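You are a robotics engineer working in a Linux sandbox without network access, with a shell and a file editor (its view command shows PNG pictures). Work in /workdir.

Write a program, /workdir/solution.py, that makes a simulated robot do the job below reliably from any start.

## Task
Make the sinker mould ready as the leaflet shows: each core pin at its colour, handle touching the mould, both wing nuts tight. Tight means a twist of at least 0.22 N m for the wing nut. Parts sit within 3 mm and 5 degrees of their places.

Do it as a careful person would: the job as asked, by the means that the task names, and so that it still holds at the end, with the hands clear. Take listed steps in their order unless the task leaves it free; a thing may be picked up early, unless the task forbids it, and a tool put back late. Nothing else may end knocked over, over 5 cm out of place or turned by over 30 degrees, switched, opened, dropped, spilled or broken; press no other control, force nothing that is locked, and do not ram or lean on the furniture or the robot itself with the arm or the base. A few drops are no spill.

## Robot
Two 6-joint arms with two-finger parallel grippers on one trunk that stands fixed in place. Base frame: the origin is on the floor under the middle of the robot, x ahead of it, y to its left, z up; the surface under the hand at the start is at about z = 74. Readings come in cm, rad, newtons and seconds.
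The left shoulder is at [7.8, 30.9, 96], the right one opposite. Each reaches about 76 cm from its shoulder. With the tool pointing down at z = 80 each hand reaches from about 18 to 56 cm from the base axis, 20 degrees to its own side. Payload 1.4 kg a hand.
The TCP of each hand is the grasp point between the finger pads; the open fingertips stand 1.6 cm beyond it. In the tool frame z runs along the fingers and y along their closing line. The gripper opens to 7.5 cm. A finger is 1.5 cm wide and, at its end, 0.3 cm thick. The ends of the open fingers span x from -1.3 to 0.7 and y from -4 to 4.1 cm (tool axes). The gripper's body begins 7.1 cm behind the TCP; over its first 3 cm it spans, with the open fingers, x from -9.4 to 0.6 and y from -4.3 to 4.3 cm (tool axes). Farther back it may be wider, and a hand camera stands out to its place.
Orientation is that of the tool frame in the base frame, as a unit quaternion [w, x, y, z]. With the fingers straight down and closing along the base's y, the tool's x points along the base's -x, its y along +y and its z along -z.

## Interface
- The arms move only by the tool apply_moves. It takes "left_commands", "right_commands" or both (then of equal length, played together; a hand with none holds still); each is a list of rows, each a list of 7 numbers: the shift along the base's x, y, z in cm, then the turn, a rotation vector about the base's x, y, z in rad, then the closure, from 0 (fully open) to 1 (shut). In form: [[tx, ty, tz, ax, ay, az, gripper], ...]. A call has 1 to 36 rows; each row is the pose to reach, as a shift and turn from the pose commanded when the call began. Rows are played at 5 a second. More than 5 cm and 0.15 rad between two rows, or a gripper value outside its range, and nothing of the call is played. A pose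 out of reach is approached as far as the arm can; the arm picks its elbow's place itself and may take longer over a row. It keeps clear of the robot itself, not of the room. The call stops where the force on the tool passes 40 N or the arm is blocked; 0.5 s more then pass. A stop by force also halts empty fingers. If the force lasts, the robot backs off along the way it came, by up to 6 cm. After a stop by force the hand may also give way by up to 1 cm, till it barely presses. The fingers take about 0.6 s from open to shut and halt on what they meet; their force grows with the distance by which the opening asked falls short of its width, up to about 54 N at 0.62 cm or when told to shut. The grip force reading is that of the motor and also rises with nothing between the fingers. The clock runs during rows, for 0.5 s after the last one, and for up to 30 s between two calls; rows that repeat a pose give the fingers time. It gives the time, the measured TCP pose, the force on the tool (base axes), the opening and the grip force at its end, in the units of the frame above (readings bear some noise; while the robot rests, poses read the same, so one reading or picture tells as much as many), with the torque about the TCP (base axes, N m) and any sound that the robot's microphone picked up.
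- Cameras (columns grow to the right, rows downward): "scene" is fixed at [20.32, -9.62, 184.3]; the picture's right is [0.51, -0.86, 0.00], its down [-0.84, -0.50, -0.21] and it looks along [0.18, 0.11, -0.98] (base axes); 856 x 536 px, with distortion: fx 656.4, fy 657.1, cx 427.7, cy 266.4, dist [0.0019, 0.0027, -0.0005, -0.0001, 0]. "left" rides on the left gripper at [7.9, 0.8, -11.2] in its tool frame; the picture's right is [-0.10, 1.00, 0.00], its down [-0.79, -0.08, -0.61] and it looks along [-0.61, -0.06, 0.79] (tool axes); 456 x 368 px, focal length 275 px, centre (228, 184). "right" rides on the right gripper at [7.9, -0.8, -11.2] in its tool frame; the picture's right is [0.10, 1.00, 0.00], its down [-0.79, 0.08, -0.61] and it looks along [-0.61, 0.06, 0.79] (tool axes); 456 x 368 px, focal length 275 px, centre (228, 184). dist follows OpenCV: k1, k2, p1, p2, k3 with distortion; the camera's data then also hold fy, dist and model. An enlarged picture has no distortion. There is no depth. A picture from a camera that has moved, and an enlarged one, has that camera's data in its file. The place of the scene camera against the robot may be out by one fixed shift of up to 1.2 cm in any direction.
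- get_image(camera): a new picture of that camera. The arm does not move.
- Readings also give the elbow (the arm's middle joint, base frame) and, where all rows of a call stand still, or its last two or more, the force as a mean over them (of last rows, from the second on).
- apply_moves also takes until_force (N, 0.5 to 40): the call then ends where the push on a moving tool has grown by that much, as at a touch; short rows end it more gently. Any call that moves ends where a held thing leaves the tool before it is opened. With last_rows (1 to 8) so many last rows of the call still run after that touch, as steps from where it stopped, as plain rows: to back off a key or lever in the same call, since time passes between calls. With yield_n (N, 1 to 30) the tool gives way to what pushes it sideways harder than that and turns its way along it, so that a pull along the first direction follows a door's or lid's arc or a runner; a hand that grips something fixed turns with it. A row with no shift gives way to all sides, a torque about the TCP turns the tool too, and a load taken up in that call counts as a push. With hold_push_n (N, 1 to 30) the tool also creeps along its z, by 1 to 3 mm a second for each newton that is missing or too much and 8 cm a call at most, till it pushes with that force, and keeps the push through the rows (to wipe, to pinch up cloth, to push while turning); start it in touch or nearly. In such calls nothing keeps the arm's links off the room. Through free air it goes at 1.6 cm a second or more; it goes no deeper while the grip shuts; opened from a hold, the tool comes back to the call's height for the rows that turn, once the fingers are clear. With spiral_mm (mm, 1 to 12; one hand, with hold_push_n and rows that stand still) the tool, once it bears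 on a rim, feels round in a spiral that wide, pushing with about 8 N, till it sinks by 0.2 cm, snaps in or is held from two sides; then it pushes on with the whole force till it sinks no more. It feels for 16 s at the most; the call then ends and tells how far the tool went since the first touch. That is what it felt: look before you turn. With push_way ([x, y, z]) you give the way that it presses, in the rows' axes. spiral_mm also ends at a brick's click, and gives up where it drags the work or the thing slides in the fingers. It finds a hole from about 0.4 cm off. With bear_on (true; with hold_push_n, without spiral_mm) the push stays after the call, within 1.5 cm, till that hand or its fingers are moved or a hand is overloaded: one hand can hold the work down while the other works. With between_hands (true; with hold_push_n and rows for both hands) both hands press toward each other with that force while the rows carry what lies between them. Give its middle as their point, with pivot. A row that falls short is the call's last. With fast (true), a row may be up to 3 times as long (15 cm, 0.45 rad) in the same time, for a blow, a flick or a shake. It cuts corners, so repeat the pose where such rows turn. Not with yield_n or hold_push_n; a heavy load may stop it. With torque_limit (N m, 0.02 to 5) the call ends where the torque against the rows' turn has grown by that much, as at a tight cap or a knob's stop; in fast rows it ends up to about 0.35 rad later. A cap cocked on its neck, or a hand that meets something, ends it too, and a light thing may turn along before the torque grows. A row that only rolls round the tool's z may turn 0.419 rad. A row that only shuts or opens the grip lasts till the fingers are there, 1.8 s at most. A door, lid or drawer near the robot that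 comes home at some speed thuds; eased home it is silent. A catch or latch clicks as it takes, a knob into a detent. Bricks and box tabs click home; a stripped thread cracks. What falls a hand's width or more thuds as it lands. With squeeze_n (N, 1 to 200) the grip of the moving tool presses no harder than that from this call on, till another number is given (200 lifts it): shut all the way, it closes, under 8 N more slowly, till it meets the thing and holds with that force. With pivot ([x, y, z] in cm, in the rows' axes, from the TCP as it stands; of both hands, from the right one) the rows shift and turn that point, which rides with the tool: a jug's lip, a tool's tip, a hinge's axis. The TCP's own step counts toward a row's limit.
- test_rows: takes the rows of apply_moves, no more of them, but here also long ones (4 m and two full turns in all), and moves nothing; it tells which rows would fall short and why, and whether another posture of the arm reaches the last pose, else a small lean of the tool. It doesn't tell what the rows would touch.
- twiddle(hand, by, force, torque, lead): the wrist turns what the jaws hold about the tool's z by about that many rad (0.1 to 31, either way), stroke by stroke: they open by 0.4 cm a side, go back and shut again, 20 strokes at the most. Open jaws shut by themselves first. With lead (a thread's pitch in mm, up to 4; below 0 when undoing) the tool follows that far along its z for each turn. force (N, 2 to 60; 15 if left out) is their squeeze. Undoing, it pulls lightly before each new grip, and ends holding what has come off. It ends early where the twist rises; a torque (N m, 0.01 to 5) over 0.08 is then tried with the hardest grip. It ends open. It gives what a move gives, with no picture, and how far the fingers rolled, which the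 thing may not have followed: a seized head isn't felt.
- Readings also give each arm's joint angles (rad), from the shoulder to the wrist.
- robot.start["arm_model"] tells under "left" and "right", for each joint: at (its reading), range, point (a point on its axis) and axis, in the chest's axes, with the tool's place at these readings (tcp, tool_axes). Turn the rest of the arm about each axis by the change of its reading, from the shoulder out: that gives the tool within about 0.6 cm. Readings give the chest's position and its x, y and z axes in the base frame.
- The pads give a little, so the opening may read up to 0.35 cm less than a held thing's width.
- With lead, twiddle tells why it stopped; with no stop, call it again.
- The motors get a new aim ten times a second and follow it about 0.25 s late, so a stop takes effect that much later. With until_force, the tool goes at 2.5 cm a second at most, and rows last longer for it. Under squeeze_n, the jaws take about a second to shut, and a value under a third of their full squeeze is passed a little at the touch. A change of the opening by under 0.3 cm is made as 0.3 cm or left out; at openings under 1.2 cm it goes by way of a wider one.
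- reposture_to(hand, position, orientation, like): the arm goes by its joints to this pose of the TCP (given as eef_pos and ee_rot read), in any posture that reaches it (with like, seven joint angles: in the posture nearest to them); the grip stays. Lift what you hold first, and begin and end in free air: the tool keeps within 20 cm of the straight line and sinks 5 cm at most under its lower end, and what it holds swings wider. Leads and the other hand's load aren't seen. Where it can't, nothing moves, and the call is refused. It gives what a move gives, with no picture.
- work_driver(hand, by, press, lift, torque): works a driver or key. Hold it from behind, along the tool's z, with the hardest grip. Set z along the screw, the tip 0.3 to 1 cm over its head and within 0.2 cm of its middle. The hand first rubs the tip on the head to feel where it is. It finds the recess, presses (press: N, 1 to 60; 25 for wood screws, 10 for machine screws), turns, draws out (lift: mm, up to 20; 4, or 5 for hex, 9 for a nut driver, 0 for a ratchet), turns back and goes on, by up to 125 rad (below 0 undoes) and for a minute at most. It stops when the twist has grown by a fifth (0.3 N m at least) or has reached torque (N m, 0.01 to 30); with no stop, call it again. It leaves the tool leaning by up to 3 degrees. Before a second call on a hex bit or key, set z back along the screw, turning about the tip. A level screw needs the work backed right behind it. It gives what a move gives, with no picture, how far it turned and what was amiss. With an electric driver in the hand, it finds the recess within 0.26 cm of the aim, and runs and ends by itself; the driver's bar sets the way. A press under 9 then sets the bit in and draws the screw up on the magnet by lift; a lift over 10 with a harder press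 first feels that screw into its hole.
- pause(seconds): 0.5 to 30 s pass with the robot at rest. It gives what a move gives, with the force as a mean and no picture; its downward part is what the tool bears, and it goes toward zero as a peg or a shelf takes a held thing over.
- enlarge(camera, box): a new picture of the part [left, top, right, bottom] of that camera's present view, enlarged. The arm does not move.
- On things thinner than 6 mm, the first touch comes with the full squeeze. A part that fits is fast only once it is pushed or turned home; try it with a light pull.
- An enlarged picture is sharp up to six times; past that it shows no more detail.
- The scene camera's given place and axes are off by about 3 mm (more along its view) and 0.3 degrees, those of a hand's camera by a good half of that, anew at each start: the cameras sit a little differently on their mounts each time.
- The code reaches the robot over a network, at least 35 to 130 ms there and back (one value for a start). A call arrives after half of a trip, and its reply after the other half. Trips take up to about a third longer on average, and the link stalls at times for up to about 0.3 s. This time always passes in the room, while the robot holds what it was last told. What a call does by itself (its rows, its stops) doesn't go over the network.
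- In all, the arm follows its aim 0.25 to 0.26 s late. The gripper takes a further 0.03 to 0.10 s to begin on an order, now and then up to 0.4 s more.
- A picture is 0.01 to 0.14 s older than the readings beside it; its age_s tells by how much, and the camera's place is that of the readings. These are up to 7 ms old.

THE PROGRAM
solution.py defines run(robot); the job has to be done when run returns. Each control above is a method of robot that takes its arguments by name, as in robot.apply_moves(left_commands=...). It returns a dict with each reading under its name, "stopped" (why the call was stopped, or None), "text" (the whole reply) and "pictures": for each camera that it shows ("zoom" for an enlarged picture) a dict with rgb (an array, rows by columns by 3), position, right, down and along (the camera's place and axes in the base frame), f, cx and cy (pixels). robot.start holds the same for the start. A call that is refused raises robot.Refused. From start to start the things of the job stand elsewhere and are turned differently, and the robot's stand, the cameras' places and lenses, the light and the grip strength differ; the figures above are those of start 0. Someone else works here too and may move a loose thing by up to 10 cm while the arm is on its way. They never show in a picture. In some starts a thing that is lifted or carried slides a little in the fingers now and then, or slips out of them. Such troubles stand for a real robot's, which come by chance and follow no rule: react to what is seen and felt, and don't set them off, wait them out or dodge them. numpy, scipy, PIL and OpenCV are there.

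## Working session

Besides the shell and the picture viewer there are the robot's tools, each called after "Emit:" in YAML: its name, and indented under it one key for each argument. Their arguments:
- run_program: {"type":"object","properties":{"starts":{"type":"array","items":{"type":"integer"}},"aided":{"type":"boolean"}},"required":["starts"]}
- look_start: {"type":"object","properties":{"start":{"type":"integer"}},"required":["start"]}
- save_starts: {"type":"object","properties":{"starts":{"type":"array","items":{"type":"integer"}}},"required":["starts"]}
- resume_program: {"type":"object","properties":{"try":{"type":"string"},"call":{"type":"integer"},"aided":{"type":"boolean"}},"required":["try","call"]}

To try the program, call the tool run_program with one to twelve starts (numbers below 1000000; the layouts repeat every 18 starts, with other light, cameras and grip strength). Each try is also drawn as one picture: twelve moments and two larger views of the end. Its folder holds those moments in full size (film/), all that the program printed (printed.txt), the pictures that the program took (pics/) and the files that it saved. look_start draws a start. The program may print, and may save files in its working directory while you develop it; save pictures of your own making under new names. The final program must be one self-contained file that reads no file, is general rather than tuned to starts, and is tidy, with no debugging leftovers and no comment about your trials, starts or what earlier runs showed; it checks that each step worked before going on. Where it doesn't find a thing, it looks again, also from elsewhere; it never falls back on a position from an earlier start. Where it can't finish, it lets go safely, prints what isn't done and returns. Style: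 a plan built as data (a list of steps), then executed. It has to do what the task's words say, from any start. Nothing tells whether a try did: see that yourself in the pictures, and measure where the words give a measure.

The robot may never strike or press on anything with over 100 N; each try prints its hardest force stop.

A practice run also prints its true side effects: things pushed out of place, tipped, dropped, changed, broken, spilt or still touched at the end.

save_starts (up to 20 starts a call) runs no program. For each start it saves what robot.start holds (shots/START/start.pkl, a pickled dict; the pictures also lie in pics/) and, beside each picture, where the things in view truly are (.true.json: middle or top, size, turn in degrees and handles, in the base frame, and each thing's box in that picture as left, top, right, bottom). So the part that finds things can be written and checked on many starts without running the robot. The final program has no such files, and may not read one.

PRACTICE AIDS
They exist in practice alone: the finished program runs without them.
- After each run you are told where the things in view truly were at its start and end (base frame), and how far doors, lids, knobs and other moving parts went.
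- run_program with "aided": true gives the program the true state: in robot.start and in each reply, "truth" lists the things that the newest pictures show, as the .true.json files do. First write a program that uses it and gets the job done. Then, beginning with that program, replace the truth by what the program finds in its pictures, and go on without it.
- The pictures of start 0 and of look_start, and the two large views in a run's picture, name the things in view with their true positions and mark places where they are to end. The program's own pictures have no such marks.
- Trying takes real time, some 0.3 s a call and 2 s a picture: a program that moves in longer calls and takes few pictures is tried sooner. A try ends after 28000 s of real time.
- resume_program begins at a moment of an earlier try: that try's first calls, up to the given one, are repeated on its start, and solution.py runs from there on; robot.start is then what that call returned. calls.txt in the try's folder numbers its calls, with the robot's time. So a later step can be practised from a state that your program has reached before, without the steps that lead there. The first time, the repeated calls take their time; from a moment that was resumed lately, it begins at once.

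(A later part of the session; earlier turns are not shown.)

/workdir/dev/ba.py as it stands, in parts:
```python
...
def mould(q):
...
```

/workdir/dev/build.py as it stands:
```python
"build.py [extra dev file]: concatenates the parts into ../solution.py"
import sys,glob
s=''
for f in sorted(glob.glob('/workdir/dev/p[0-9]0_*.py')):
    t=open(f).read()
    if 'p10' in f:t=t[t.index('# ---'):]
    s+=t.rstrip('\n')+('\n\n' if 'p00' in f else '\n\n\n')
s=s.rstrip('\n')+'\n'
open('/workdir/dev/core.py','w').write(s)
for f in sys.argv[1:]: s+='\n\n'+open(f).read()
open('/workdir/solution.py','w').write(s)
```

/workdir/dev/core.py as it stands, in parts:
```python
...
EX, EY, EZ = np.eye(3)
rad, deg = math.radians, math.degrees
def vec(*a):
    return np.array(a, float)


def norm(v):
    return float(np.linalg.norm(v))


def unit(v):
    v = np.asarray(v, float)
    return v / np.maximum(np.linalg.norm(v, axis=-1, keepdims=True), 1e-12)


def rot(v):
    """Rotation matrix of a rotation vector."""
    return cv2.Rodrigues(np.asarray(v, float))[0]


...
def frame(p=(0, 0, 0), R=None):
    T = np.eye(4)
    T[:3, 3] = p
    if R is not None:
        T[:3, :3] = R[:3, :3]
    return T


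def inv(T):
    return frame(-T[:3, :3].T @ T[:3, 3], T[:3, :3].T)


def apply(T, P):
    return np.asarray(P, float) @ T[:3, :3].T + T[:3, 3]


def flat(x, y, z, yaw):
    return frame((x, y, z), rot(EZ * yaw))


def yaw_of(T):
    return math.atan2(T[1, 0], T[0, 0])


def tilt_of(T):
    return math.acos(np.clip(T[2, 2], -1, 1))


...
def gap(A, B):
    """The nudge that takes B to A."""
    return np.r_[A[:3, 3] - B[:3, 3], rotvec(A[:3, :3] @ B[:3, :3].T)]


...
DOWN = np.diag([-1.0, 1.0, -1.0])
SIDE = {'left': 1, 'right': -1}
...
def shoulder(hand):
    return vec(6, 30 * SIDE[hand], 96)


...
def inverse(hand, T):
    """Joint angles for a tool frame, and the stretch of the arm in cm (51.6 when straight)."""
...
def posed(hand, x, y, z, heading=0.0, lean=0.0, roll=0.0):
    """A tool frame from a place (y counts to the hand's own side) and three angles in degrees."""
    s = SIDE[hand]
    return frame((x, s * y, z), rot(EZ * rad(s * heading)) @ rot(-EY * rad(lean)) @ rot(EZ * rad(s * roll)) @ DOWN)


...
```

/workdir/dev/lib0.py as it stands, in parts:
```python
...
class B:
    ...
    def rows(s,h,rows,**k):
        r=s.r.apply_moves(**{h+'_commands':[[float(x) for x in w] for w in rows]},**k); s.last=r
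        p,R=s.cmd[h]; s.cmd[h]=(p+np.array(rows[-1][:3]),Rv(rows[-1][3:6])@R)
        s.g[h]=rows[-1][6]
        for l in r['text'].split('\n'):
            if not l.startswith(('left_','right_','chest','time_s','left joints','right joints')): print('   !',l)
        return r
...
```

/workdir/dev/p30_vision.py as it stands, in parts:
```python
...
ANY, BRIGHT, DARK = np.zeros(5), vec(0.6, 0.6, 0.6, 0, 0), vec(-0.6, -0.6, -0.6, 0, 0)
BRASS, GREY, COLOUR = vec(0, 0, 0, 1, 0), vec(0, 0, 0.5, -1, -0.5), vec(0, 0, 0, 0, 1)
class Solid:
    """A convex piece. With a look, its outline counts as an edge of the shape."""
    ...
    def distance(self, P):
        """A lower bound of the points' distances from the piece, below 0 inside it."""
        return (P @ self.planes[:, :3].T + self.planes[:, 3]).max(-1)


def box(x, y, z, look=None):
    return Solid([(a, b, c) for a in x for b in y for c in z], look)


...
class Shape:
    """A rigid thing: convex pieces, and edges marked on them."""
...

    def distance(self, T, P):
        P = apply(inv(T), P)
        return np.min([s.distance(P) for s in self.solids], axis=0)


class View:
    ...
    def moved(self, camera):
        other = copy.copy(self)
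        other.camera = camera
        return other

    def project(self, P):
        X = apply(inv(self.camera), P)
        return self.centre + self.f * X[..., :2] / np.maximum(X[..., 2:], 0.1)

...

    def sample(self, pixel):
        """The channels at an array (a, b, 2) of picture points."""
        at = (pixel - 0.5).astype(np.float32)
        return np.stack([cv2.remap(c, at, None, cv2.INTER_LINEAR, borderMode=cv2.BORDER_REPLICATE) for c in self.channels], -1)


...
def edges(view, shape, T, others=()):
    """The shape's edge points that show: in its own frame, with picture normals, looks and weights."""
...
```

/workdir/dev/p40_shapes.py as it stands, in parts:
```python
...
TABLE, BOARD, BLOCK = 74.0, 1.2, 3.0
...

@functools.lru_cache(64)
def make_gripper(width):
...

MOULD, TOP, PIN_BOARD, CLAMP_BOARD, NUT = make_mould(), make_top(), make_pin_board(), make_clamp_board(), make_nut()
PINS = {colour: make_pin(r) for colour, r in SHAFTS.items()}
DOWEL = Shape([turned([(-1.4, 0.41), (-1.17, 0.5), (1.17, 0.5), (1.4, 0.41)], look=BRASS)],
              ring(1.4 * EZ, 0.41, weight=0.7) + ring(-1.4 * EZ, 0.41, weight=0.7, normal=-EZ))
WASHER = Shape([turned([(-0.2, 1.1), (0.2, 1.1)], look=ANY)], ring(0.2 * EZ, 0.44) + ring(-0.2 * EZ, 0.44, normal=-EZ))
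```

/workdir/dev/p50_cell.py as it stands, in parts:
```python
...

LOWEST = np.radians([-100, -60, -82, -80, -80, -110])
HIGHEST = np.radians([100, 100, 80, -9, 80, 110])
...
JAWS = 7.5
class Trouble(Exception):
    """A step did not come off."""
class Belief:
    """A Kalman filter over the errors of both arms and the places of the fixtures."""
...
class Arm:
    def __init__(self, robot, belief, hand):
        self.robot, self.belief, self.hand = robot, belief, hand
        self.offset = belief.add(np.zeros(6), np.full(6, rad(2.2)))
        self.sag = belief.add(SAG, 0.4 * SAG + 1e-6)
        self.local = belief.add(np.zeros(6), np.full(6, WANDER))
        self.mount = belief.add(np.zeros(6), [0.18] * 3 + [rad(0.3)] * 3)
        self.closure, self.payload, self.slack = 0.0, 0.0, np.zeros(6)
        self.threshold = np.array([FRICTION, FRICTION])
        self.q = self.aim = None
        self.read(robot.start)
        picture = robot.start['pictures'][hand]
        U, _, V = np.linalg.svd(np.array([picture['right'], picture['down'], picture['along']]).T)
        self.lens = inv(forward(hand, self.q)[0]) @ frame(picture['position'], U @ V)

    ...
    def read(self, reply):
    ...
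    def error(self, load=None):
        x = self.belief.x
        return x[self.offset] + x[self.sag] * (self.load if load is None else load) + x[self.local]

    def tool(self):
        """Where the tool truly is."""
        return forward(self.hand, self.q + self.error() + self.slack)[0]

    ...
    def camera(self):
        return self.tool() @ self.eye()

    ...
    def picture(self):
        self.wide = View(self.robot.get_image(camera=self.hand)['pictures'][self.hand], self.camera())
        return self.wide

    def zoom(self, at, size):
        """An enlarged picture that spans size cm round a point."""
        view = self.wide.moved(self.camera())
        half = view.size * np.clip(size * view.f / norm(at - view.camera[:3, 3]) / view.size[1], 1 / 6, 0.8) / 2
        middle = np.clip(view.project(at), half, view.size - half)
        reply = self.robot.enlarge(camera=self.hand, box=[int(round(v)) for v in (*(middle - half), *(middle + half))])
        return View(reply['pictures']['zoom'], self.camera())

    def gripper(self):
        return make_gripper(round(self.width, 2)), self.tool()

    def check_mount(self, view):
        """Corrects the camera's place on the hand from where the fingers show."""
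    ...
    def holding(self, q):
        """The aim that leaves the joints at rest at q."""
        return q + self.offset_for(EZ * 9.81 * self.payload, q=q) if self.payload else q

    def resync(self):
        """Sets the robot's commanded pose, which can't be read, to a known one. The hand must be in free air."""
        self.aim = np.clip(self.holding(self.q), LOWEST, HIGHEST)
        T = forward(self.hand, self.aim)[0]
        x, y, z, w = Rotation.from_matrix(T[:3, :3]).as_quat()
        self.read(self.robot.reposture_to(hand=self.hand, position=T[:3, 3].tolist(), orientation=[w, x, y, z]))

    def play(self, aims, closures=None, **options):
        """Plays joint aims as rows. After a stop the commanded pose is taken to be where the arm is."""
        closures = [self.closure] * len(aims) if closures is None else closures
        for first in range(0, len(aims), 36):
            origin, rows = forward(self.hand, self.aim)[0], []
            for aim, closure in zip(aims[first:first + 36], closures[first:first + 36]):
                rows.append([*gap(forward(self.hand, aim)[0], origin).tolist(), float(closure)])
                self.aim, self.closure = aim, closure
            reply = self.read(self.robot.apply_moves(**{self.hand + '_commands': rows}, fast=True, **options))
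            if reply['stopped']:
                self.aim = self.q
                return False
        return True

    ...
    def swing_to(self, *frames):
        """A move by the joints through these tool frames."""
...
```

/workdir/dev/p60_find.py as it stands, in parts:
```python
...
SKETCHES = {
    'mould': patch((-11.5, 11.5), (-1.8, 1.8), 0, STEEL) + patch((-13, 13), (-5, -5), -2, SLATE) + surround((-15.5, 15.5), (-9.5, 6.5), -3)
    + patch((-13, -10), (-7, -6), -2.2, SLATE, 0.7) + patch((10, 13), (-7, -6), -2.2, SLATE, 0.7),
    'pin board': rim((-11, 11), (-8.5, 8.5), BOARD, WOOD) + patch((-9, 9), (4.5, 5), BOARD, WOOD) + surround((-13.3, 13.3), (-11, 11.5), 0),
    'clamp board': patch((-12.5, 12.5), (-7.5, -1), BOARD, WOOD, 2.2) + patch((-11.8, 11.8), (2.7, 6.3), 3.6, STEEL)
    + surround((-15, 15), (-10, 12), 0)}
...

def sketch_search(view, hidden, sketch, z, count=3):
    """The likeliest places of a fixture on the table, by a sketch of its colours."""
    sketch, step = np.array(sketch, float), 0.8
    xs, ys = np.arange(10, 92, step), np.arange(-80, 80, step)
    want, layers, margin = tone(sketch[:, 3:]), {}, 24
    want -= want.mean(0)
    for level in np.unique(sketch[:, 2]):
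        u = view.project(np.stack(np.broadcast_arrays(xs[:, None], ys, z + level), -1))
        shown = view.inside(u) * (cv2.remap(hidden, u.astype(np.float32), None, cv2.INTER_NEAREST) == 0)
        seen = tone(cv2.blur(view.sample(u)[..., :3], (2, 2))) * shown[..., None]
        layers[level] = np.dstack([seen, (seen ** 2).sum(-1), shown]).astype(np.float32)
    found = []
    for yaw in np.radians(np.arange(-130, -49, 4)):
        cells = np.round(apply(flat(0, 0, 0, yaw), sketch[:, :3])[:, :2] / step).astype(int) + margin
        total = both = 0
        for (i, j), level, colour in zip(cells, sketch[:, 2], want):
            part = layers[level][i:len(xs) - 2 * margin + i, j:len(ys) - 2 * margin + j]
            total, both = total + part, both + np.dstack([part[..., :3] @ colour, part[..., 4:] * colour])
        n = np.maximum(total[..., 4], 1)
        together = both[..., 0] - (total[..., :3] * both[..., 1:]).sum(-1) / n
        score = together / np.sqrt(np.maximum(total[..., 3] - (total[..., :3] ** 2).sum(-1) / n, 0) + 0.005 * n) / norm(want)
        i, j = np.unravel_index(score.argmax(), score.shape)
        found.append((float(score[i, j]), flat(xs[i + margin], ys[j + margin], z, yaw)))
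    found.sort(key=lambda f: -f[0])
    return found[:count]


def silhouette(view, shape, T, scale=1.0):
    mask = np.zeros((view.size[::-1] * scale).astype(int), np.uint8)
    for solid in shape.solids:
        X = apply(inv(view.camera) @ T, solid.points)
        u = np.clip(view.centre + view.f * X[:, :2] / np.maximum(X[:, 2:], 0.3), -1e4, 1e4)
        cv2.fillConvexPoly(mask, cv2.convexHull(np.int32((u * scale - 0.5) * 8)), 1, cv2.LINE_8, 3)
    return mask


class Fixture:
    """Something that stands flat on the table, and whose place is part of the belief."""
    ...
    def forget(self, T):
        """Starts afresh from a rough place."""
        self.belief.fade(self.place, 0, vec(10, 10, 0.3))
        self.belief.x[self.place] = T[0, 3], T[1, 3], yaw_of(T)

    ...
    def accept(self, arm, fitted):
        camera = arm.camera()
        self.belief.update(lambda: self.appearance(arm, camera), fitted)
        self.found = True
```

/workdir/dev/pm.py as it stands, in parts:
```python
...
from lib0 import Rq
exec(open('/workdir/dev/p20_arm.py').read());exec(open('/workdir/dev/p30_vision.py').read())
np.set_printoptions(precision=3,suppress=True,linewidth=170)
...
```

View /tmp/m.png

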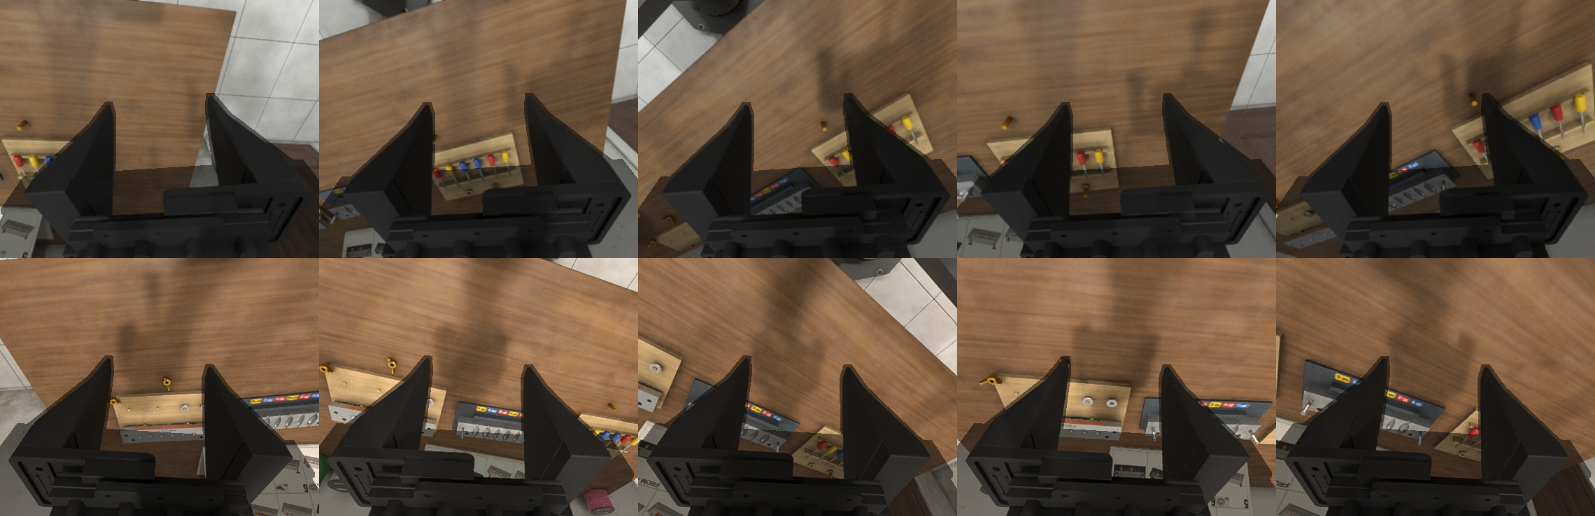

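```bash
cd /workdir/dev; python - <<'E'
s=open('p60_find.py').read()
s=s.replace("""        score = together / np.sqrt(np.maximum(total[..., 3] - (total[..., :3] ** 2).sum(-1) / n, 0) + 0.005 * n) / norm(want)
""","""        score = (2 * together - 0.6 * (total[..., 3] - (total[..., :3] ** 2).sum(-1) / n)) / (want ** 2).sum() * room
""").replace("def sketch_search(view, hidden, sketch, z, count=3):","def sketch_search(view, hidden, sketch, z, taken):").replace(
'''"""The likeliest places of a fixture on the table, by a sketch of its colours."""''','''"""The likeliest place of a fixture on the table, by a sketch of its colours, and its score."""''').replace("""    found = []
    for yaw""","""    found, room = [], 1
    for T in taken:
        room = room * (np.hypot(xs[margin:-margin, None] - T[0, 3], ys[margin:-margin] - T[1, 3]) > 18)
    for yaw""").replace("""    found.sort(key=lambda f: -f[0])
    return found[:count]""","""    return max(found, key=lambda f: f[0])""").replace("np.arange(10, 92, step)","np.arange(14, 94, step)")
s=s.replace("""def silhouette(view, shape, T, scale=1.0):""","""def silhouette(view, shape, T, scale=1.0):
    \"\"\"A mask of where the shape shows.\"\"\"""")
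s+='''

def spots(view, hidden, look):
    """Small patches of a look, as (strength, pixel)."""
    feature = np.clip(view.feature(look) + 60, 0, 255)
    feature = cv2.GaussianBlur(feature, (0, 0), 1.2) - cv2.medianBlur(feature.astype(np.uint8), 31)
    peaks = np.argwhere((feature >= cv2.dilate(feature, np.ones((13, 13)))) & (feature > 14) & (hidden == 0))
    return [(float(feature[i, j]), vec(j + 0.5, i + 0.5)) for i, j in peaks]


def match(view, shape, look, poses, reach, count):
    """Those of the poses, each shifted across the view by up to reach cm, whose silhouettes suit the picture best."""
    eye = view.camera[:3, 3]
    depth = float((poses[0][:3, 3] - eye) @ view.camera[:3, 2])
    scale = min(1.0, 9 * depth / view.f)
    pad = int(9 * reach)
    feature = cv2.resize(view.feature(look), tuple((view.size * scale).astype(int)), interpolation=cv2.INTER_AREA)
    low = float(np.median(feature))
    feature = np.pad(np.clip(feature - low, 0, 0.6 * (feature.max() - low)), pad)
    ranked = []
    for T in poses:
        mask = silhouette(view, shape, T, scale)
        if mask.any():
            x, y, w, h = cv2.boundingRect(cv2.dilate(mask, np.ones((9, 9))))
            window = feature[y:y + h + 2 * pad, x:x + w + 2 * pad]
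            covered = cv2.matchTemplate(window, mask[y:y + h, x:x + w].astype(np.float32), cv2.TM_CCORR)
            _, score, _, (i, j) = cv2.minMaxLoc(covered)
            shift = view.camera[:3, :2] @ vec(i - pad, j - pad) * depth / view.f / scale
            ranked.append((score / math.sqrt(mask.sum()), frame(T[:3, 3] + shift, T)))
    ranked.sort(key=lambda r: -r[0])
    return [T for _, T in ranked[:count]]
'''
open('p60_find.py','w').write(s)
s=open('p30_vision.py').read()
s=s.replace("""    def sample(self, pixel):""","""    def feature(self, look):
        return sum(float(w) * c for w, c in zip(look, self.channels))

    def sample(self, pixel):""")
s=s.replace("""    def distance(self, T, P):
        P = apply(inv(T), P)
        return np.min([s.distance(P) for s in self.solids], axis=0)
""","""    def distances(self, T, P, limit=2.0):
        \"\"\"The points' distances from the shape, up to a limit.\"\"\"
        P, result = apply(inv(T), P), np.full(len(P), limit)
        for s in self.solids:
            near = ((P - s.middle) ** 2).sum(1) < (s.radius + limit) ** 2
            if near.any():
                result[near] = np.minimum(result[near], s.distance(P[near]))
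        return result
""")
open('p30_vision.py','w').write(s)
s=open('p40_shapes.py').read()
a=s.index('@functools');b=s.index('MOULD, TOP')
s=s[:a]+'''FINGER = np.array([(1.6, -0.62, 0.275), (-1.14, -2.65, 0.75), (-5.5, -4.7, 2.5), (-7.1, -5.6, 2.6)])  # z, back edge, thickness
FINGER_FRONT = 0.61


@functools.lru_cache(64)
def make_gripper(width):
    """Fingers and body in the tool frame."""
    solids = [box((-9.4, 0.6), (-6.5, 6.5), (-13, -6.4))]
    for s in (-1, 1):
        cuts = [[(x, s * (width / 2 + y), z) for x in (back, FINGER_FRONT) for y in (0, thick)] for z, back, thick in FINGER]
        solids += [Solid(cuts[0] + cuts[1], DARK), Solid(cuts[1] + cuts[2], DARK), Solid(cuts[2] + cuts[3])]
    return Shape(solids)


@functools.lru_cache(64)
def gripper_skin(width):
    """Points all over the hand, its camera and wrist, each with the extra room that it wants."""
    points = []
    for z in np.r_[np.arange(1.6, -1.2, -0.25), np.arange(-1.5, -7, -0.6)]:
        back, thick = (np.interp(-z, -FINGER[:, 0], FINGER[:, i]) for i in (1, 2))
        for x in np.linspace(back, FINGER_FRONT, int((FINGER_FRONT - back) / (0.25 if z > -1.2 else 0.6)) + 2):
            points += [(x, s * (width / 2 + y), z, 0) for s in (-1, 1) for y in (0, thick)]
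    for xs, ys, zs in (((-9.4, 0.6), (-5.5, 5.5), (-10, -7.1)), ((6.6, 9.2), (-2, 2), (-12.7, -9.9)), ((-9, 0), (-4, 4), (-26, -14))):
        points += [(x, y, z, 0.5) for x in np.linspace(*xs, 6) for y in np.linspace(*ys, 6) for z in zs]
    return np.array(points)


'''+s[b:]
open('p40_shapes.py','w').write(s)
s=open('p50_cell.py').read()
s=s.replace("LOWEST = np.radians([-100, -60, -82,","LOWEST = np.radians([-100, -60, -70,")
open('p50_cell.py','w').write(s)
E
cat > p70_parts.py <<'E'
# ---------------------------------------------------------------- loose parts and how to hold them

FLIP = frame(R=rot(EX * math.pi))
SPINS = [frame(R=rot(EZ * a)) for a in np.radians(np.arange(0, 360, 15))]
PAINTS = {'red': vec(1, -1.5, 0.5, 0, 0), 'yellow': BRASS, 'blue': vec(-1, 0, 1, 0, 0)}

# A pinch: the point between the pads and the closing direction in the part's frame, the width there,
# the depths to which the fingertips may pass that point, and a cost.
Pinch = namedtuple('Pinch', 'point closing width depths cost')
Kind = namedtuple('Kind', 'name shape look mass rests pinches')


def all_round(point, width, depths):
    return [Pinch(vec(*point), S[:3, 1], width, depths, 0) for S in SPINS]


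def resting(shape, tilt, roll=0.0):
    """The shape's pose on a level surface at z = 0, tipped about its x axis and rolled about its z (degrees)."""
    R = rot(EX * rad(tilt)) @ rot(EZ * rad(roll))
    return frame((0, 0, -(shape.points @ R[2]).min()), R)


def top_pinches():
    pinches = []
    for slant in np.radians([0, 8, -8, 14, -14, 19, -19, 24, -24, 29, -29]):
        c, s = math.cos(slant), abs(math.sin(slant))
        depth = abs(2.8 * s - 0.7 * c) + 0.5 if slant else 0.55
        cost = 0.6 + 3 * abs(abs(slant) - rad(14)) if slant else 0
        pinches += [Pinch(vec(0, 0, 0.7), way * rot(EX * slant)[:, 1], 5.6 * c + 1.4 * s, (depth,), cost) for way in (-1, 1)]
    return pinches


def nut_pinches():
    hub = [Pinch(vec(0, 0, 0.65), way * rot(EZ * rad(a))[:, 1], 1.66, (0.55,), abs(a) / 60) for a in (0, 12, -12, 24, -24) for way in (-1, 1)]
    tips = [Pinch(vec(0, 0, 1.27), way * rot(EZ * rad(a))[:, 0], 4.12, (0.9, 0.65, 0.42), 1.5 + abs(a) / 10) for a in (0, 8, -8) for way in (-1, 1)]
    return hub + tips


KINDS = {
    'dowel': Kind('dowel', DOWEL, BRASS, 0.02, [resting(DOWEL, 0), resting(DOWEL, 90)],
                  all_round((0, 0, 0.85), 1.0, (0.7, 0.42)) + all_round((0, 0, -0.85), 1.0, (0.7, 0.42))),
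    'washer': Kind('washer', WASHER, GREY, 0.01, [resting(WASHER, 0)], all_round((0, 0, 0), 2.2, (0.6, 0.42, 0.2))),
    'nut': Kind('nut', NUT, BRASS, 0.02, [resting(NUT, *a) for a in ((0, 0), (90, 0), (90, 20), (90, -20), (128, 0))], nut_pinches()),
    'top': Kind('top', TOP, GREY, 0.54, [resting(TOP, 0)], top_pinches()),
    **{colour + ' pin': Kind('pin', shape, PAINTS[colour], 0.01, [resting(shape, 93)], all_round((0, 0, -1.35), 1.44, (0.65, 0.45)))
       for colour, shape in PINS.items()}}


class Part:
    def __init__(self, name, T, spread):
        self.name, self.kind = name, KINDS[name]
        self.shape, self.T, self.spread = self.kind.shape, T, spread
        self.home = False

    def middle(self):
        return apply(self.T, self.shape.solids[0].middle)


def tool_for(point, closing, lean, depth):
    """The tool frame that holds a point between the pads, leaning about the closing direction.

    The lowest corner of the fingertips passes the point by depth."""
    down = unit(closing * closing[2] - EZ)
    z = rot(-closing * lean) @ down
    s, c = abs(math.sin(lean)), math.cos(lean)
    x = max(0.0, FINGER_FRONT - depth / (s + c)) * min(1.0, abs(lean) / rad(20))
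    in_tool = vec(math.copysign(x, lean), 0, FINGER[0, 0] - (depth - (FINGER_FRONT - x) * s) / c)
    R = np.array([np.cross(closing, z), closing, z]).T
    return frame(point - R @ in_tool, R)


def way_out(T):
    """The steepest way up that leads along the fingers' faces."""
    return unit(EZ - T[:3, 1] * T[2, 1])


def shifted(T, by):
    return frame(T[:3, 3] + by, T)


def strain(arm, T):
    """How awkward a tool frame is for the arm; infinite where it can't take it."""
    q = inverse(arm.hand, T)[0]
    if q[2] < rad(-62):
        return math.inf
    q = q - arm.error()
    if (q < LOWEST + 0.05).any() or (q > HIGHEST - 0.02).any() or q[2] < rad(-55):
        return math.inf
    return (max(0, -32 - deg(q[2])) / 15) ** 2 + (tilt_of(T @ FLIP) / rad(35)) ** 2 + (q[5] / rad(110)) ** 4 + (q[4] / rad(50)) ** 2


def clearance(T, width, things, floor=TABLE):
    """The least distance of the hand from the table and from (shape, frame) pairs."""
    skin = gripper_skin(round(width, 1))
    P = apply(T, skin[:, :3])
    least = P[:, 2] - floor
    low = P[:, 2] < TABLE + 9
    for shape, at in things:
        if norm(at[:3, 3] - T[:3, 3]) < shape.radius + 16:
            least[low] = np.minimum(least[low], shape.distances(at, P[low]))
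    return float((least - skin[:, 3]).min())


def crowding(T, width, things, spare):
    """The cost of the hand's nearness to things, and the opening to use: the widest that has as much room."""
    options = []
    for extra in spare:
        opening = min(width + extra, JAWS)
        room = clearance(T, opening, things)
        options.append((math.inf if room < -0.04 else 3 * max(0.0, 0.4 - room) + 0.4 * (spare[0] - extra), opening))
        if room > 0.4:
            break
    return min(options)


Move = namedtuple('Move', 'cost arm pick width opening goal release')
HOVER = 3.5


def placings(arm, held, goals, width, things):
    """The best of the goal frames for a part held so (its frame in the tool's): cost, goal, opening to let go."""
    ranked = []
    for i, (goal, cost) in enumerate(goals):
        T = goal @ inv(held)
        cost += strain(arm, T)
        if cost < math.inf and T[2, 2] < -0.55:
            ranked.append((cost + (math.inf if strain(arm, shifted(T, 0.6 * HOVER * EZ)) == math.inf else 0), i, T))
    best = (math.inf, None, None)
    for cost, i, T in sorted(ranked, key=lambda r: r[:2]):
        if cost >= best[0]:
            break
        crowd, opening = crowding(T, width, things, (1.4, 0.8))
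        if cost + crowd < best[0]:
            best = (cost + crowd, goals[i][0], opening)
    return best


def best_move(arms, kind, pose, goals, things, bound=math.inf):
    """The cheapest way for one of the arms to take a part from its pose to one of the (frame, cost) goals."""
    picks = []
    for pinch in kind.pinches:
        closing = pose[:3, :3] @ pinch.closing
        if abs(closing[2]) > 0.65:
            continue
        for lean in np.radians([-35, -25, -12, 0, 8, 16, 24, 30, 36, 42]):
            for rank, depth in enumerate(pinch.depths):
                T = tool_for(apply(pose, pinch.point), closing, lean, depth)
                for arm in arms:
                    cost = strain(arm, T) + pinch.cost + 0.5 * rank
                    if cost < bound and T[2, 2] < -0.6:
                        picks.append((cost, len(picks), arm, T, pinch))
    best, known = None, {}
    for cost, _, arm, T, pinch in sorted(picks, key=lambda p: p[:2]):
        if cost >= bound:
            break
        held = inv(T) @ pose
        key = (arm.hand, pinch.width, *np.round(held[:3, :3] if kind.name == 'top' else held[:3, 2], 2).ravel(), *np.round(held[:3, 3], 1))
        if key not in known:
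            known[key] = placings(arm, held, goals, pinch.width, things), held
        cost += known[key][0][0]
        if cost >= bound or strain(arm, shifted(T, HOVER * way_out(T))) == math.inf:
            continue
        if clearance(T, pinch.width + 0.2, [(kind.shape, pose)], 0) < -0.02:
            continue
        crowd, opening = crowding(T, pinch.width, things, (2.4, 1.7, 1.1))
        if cost + crowd < bound:
            (_, goal, release), like = known[key]
            bound = cost + crowd
            best = Move(bound, arm, T, pinch.width, opening, goal @ inv(like) @ held, release)
    return best
E
cat > p80_work.py <<'E'
# ---------------------------------------------------------------- looking at the bench

SURVEY = ((44, 20, 99, -15, 15), (44, 40, 99, 10, 15), (36, 42, 98, 15, 3), (37, 16, 98, -25, 3))
LOOK_AGAIN = ((50, 30, 97, 0, 22), (44, 8, 95, -35, 20), (38, 50, 97, 35, 10), (28, 28, 95, 0, 0), (28, 8, 93, -45, 0))
PARK = (27, 48, 97, 30, 5)
TRAVEL = 87.0
LEAFLET = Shape([box((-24, 24), (16, 40), (-BLOCK, 30))])


class Bench:
    """The arms, and what is known of the things before them."""

    def __init__(self, robot):
        self.robot, self.belief = robot, Belief()
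        self.arms = {hand: Arm(robot, self.belief, hand) for hand in SIDE}
        self.mould = Fixture(self.belief, 'mould', MOULD, TABLE + BLOCK)
        self.pin_board = Fixture(self.belief, 'pin board', PIN_BOARD, TABLE)
        self.clamp_board = Fixture(self.belief, 'clamp board', CLAMP_BOARD, TABLE)
        self.fixtures = (self.mould, self.pin_board, self.clamp_board)
        self.parts, self.active, self.holding, self.held = [], None, None, None

    def things(self, but=None):
        """(shape, frame) of all that is known, bar one thing and what is in the hand."""
        known = [f for f in self.fixtures if f.found] + [p for p in self.parts if p is not self.holding]
        return [(thing.shape, thing.T) for thing in known if thing is not but]

    def obstacles(self, but=None):
        return self.things(but) + [(LEAFLET, self.mould.T)] * self.mould.found

    def in_view(self, arm, but=None):
        """All that may hide a thing from the arm's camera."""
        carried_along = [(self.holding.shape, arm.tool() @ self.held)] if self.holding not in (None, but) else []
        return [arm.gripper()] + carried_along + self.things(but)

    def floor_under(self, point, but=None):
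        """The height of what is under a point."""
        levels = np.arange(TABLE + 4.6, TABLE, -0.05)
        column = np.c_[np.tile(point[:2], (len(levels), 1)), levels]
        solid = [shape.distances(T, column) <= 0 for shape, T in self.things(but) if shape.radius > 10]
        return float(levels[np.any(solid, axis=0).argmax()] + 0.025) if np.any(solid) else TABLE

    # Getting about.

    def raised(self, arm, T):
        """T at travelling height, drawn in toward the shoulder as far as it has to be."""
        T = shifted(T, max(0.0, TRAVEL - T[2, 3]) * EZ)
        inward = unit((shoulder(arm.hand) - T[:3, 3]) * (1, 1, 0))
        for d in (0, 0.7, 1.5, 2.5, 4):
            if strain(arm, shifted(T, d * inward)) < math.inf:
                return shifted(T, d * inward)
        return T

    def park(self, arm):
        arm.swing_to(self.raised(arm, arm.tool()), posed(arm.hand, *PARK))
        if self.active is arm:
            self.active = None

    def travel(self, arm, T):
        """Brings the arm to T over everything, once the other arm is out of the way."""
        if self.active not in (None, arm):
            self.park(self.active)
        self.active = arm
        start = arm.tool()
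        way = gap(T, start)
        near = norm(way[:2]) < 1.5 and norm(way[3:]) < 0.2
        via = [self.raised(arm, end) for end in (start, T) if end[2, 3] < TRAVEL - 0.5 and not near]
        if not arm.swing_to(*via, T):
            arm.resync()
            raise Trouble('the arm met something on its way')

    def vantage(self, arm, point, distance, bearing=0.0):
        """A tool frame from which the camera has a clear view of a point, turned by about bearing degrees."""
        to = point - shoulder(arm.hand)
        options = []
        for turn, lean, far in itertools.product((0, 20, -20), (0, 10, 20, 30, 40), (0, 3, 7, 12)):
            R = rot(EZ * (math.atan2(to[1], to[0]) + rad(bearing + turn))) @ rot(-EY * rad(lean)) @ DOWN
            T = frame(point - R @ (arm.eye()[:3, 3] + (distance + far) * vec(-0.35, 0, 0.94)), R)
            if T[2, 3] > TABLE + 9.5:
                options.append((strain(arm, T) + far / 4 + abs(turn) / 20, len(options), T))
        for cost, _, T in sorted(options, key=lambda option: option[:2]):
            if cost < math.inf and clearance(T, arm.width, self.obstacles()) > 1:
                return cost, T
        return math.inf, None

    def go_and_see(self, point, distance, bearing=0.0, arm=None):
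        """Takes a picture of a point with the arm that does it best, and returns that arm."""
        options = [(*self.vantage(a, point, distance, bearing), a) for a in ([arm] if arm else self.arms.values())]
        cost, T, arm = min(options, key=lambda option: option[0] + (option[2] is not self.active))
        if cost == math.inf:
            raise Trouble('no view of %s' % np.round(point))
        self.travel(arm, T)
        self.look(arm)
        return arm

    # Fixtures.

    def look(self, arm, close=None):
        """Takes a picture, and corrects the belief by the fixtures in it. Tells which of them it saw.

        close is a point and a size for an enlarged picture as well."""
        views = [arm.picture()] + ([arm.zoom(*close)] if close else [])
        arm.views, seen = views, []
        for fixture in sorted(self.fixtures, key=lambda f: norm(f.T[:3, 3] - arm.tool()[:3, 3])):
            if fixture.found and (not seen or arm.tool()[2, 3] > TRAVEL):
                fitted = fixture.measure(arm, views, self.in_view(arm, fixture))
                if fitted and fitted.quality > 0.55:
                    fixture.accept(arm, fitted)
                    seen.append(fixture)
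        return seen

    def survey(self, arm, poses):
        """Pictures from above, each with a mask of what the hand hides."""
        pictures = []
        for pose in poses:
            self.travel(arm, posed(arm.hand, *pose))
            self.look(arm)
            arm.check_mount(arm.wide)
            view = arm.wide.moved(arm.camera())
            pictures.append((view, cv2.dilate(silhouette(view, *arm.gripper()), np.ones((7, 7)))))
        return pictures

    def locate(self, fixture, arm, pictures):
        """Finds a fixture in the pictures and makes sure of it from nearer by."""
        taken = [f.T for f in self.fixtures if f.found and f is not fixture]
        guesses = [sketch_search(view, hidden, SKETCHES[fixture.name], fixture.z, taken) for view, hidden in pictures]
        for _, guess in sorted(guesses, key=lambda g: -g[0])[:3]:
            fixture.found = False
            self.travel(arm, self.vantage(arm, guess[:3, 3], 36)[1])
            view = arm.picture()
            hidden = cv2.dilate(silhouette(view, *arm.gripper()), np.ones((7, 7)))
            guess = sketch_search(view, hidden, SKETCHES[fixture.name], fixture.z, taken)[1]
            fits = []
            for turn in (0, 4, -4, 8, -8):
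                fixture.forget(guess @ flat(0, 0, 0, rad(turn)))
                fits.append(fixture.measure(arm, [view], self.in_view(arm, fixture)))
            fitted = max(filter(None, fits), key=lambda f: f.quality * math.sqrt(f.count), default=None)
            if fitted and fitted.quality > 0.55 and fitted.count > 90:
                fixture.forget(fitted.T)
                fixture.accept(arm, fitted)
                return True
        return False
E
cat > x1.py <<'E'
import pickle,time,traceback
np.set_printoptions(precision=2,suppress=True,linewidth=170)
exec(open('/workdir/dev/dbg.py').read())
def run(robot):
  hook(robot)
  try:
    B=Bench(robot)
    for a in B.arms.values(): a.resync();B.park(a)
    for h,F in(('right',(B.mould,B.clamp_board)),('left',(B.pin_board,))):
        a=B.arms[h];P=B.survey(a,SURVEY)
        for f in F:
            ok=B.locate(f,a,P);print(f.name,ok,f.T[:2,3],round(deg(yaw_of(f.T)),1))
            for br in(35,-35): B.go_and_see(f.T[:3,3],27,br,a)
    B.go_and_see(B.mould.T[:3,3],27,0,a)
    for f in B.fixtures:print(f.name,f.T[:2,3],round(deg(yaw_of(f.T)),1))
    for a in B.arms.values():print(np.degrees(B.belief.x[a.offset]),B.belief.x[a.mount][:3])
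  except Exception: print(traceback.format_exc()[-600:])
  finish()
E
cat > dbg.py <<'E'
# development hooks: everything verbose goes to log.txt, overlays to ov/
import os,builtins
LOG=open('log.txt','w');T0=time.time();STATE={'calls':0,'ov':0,'truth':[],'rec':[]}
def log(*a): builtins.print(f"[{STATE['calls']} {time.time()-T0:.0f}s]",*a,file=LOG,flush=True)
def hook(robot):
    os.makedirs('ov',exist_ok=True);STATE['truth0']=robot.start.get('truth')
    for name in('apply_moves','get_image','enlarge','reposture_to','pause','twiddle'):
        def wrap_(f,name=name):
            def g(**k):
                r=f(**k);STATE['calls']+=1
                if r.get('truth'):STATE['truth']=r['truth']
                ex=[l for l in r['text'].split('\n') if l and not l.startswith(('left_','right_','chest','time_s','left joints','right joints'))]
                if ex and name not in('get_image','enlarge'): log('  !',name,' / '.join(ex)[:300])
                STATE['rec'].append((name,k,{a:b for a,b in r.items() if a not in('text','pictures')}))
                return r
            return g
        setattr(robot,name,wrap_(getattr(robot,name)))
def overlay(views,shape,T,others,tag):
    ims=[]
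    for v in views:
        im=v.rgb[...,::-1].copy()
        for w in v.project(apply(T,edges(v,shape,T,others)[:,:3])): cv2.circle(im,tuple(int(x) for x in (w-.5)*16),9,(0,255,0),-1,cv2.LINE_AA,4)
        ims.append(im)
    STATE['ov']+=1;im=np.hstack(ims);cv2.putText(im,f"{STATE['calls']} {tag}",(3,360),0,.5,(0,255,255),1)
    cv2.imwrite(f"ov/{STATE['calls']:04d}_{STATE['ov']:03d}.jpg",im,[cv2.IMWRITE_JPEG_QUALITY,90])
_measure=Fixture.measure
def measure(self,arm,views,others):
    f=_measure(self,arm,views,others)
    if f:
        d=gap(f.T,self.T);log('  fix',self.name,arm.hand,f'q {f.quality:.2f} n {f.count}',d[:3],np.degrees(d[3:]))
        overlay([v.moved(arm.camera()) for v in views],self.shape,f.T,others,f'{self.name} {f.quality:.2f}')
    return f
Fixture.measure=measure
def finish():
    pickle.dump(STATE['rec'],open('rec.pkl','wb'));builtins.print('calls',STATE['calls'],'real %.0f s'%(time.time()-T0),'cpu %.0f'%time.process_time())
E
python build.py x1.py; python -c "import core"
```

```text
(no output)
```

Emit:
run_program:
  starts: [13]
  aided: true

```text
start 13: the program ran to its end; ended at 72 s after 41 calls; force stops 0; side effects: none; picture: runs/014_start13/film.png
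truly, at the start (base frame, cm): sinker mould middle [61.6, -11.3, 77.1], turned -88.0 degrees; blue core pin middle [59.8, 21.9, 76.8], turned -89.0 degrees; red core pin middle [59.7, 25.5, 76.8], turned -89.0 degrees; yellow core pin middle [59.6, 29.1, 76.8], turned -89.0 degrees; red core pin middle [60.0, 11.1, 76.8], turned -89.0 degrees; blue core pin middle [59.8, 18.3, 76.8], turned -89.0 degrees; yellow core pin middle [59.9, 14.7, 76.8], turned -89.0 degrees; brass dowel middle [68.2, 24.3, 76.6], turned 91.0 degrees; brass dowel middle [47.3, 14.0, 75.4], turned -101.0 degrees; mould top middle [65.7, -42.8, 76.9], turned -91.0 degrees; thick washer middle [56.9, -32.6, 76.1], turned 89.0 degrees; thick washer middle [56.8, -37.6, 76.1], turned 89.0 degrees; wing nut middle [48.8, -41.7, 75.0], turned -166.0 degrees; wing nut middle [52.8, -55.3, 76.2], turned -88.0 degrees; pin board middle [61.1, 20.1, 75.5], turned -89.0 degrees
truly, at the end (base frame, cm): sinker mould middle [61.6, -11.3, 77.1], turned -88.0 degrees; blue core pin middle [59.8, 21.9, 76.8], turned -89.0 degrees; red core pin middle [59.7, 25.5, 76.8], turned -89.0 degrees; yellow core pin middle [59.6, 29.1, 76.8], turned -89.0 degrees; red core pin middle [60.0, 11.1, 76.8], turned -89.0 degrees; blue core pin middle [59.8, 18.3, 76.8], turned -89.0 degrees; yellow core pin middle [59.9, 14.7, 76.8], turned -89.0 degrees; mould top middle [65.7, -42.8, 76.9], turned -91.0 degrees; thick washer middle [56.9, -32.6, 76.1], turned 89.0 degrees; thick washer middle [56.8, -37.6, 76.1], turned 89.0 degrees; wing nut middle [48.8, -41.7, 75.0], turned -166.0 degrees; wing nut middle [52.8, -55.3, 76.2], turned -88.0 degrees; pin board middle [61.1, 20.1, 75.5], turned -89.0 degrees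; leaflet middle [88.4, -11.2, 87.3], turned -93.0 degrees; clamp board middle [61.2, -42.7, 75.2], turned -91.0 degrees
mould True [ 63.48 -10.67] -86.8
clamp board True [ 61.61 -41.94] -90.3
pin board True [59.21 21.46] -87.5
mould [63.18 -9.87] -86.5
pin board [60.01 21.22] -88.3
clamp board [ 61.27 -41.36] -89.8
[ 0.28  0.03 -1.47  3.7   3.17 -1.26] [-0.2  -0.   -0.08]
[ 1.06 -0.94 -0.73  0.05  0.45  0.36] [ 0.17 -0.05  0.  ]
calls 41 real 27 s cpu 8
```

```bash
cd /workdir; wc -l dev/p*.py dev/dbg.py dev/x1.py
```

```text
   16 dev/p00_head.py
   84 dev/p10_geom.py
   57 dev/p20_arm.py
  251 dev/p30_vision.py
  135 dev/p40_shapes.py
  242 dev/p50_cell.py
  152 dev/p60_find.py
  170 dev/p70_parts.py
  141 dev/p80_work.py
    9 dev/pl.py
   47 dev/pm.py
   35 dev/dbg.py
   18 dev/x1.py
 1357 total
```

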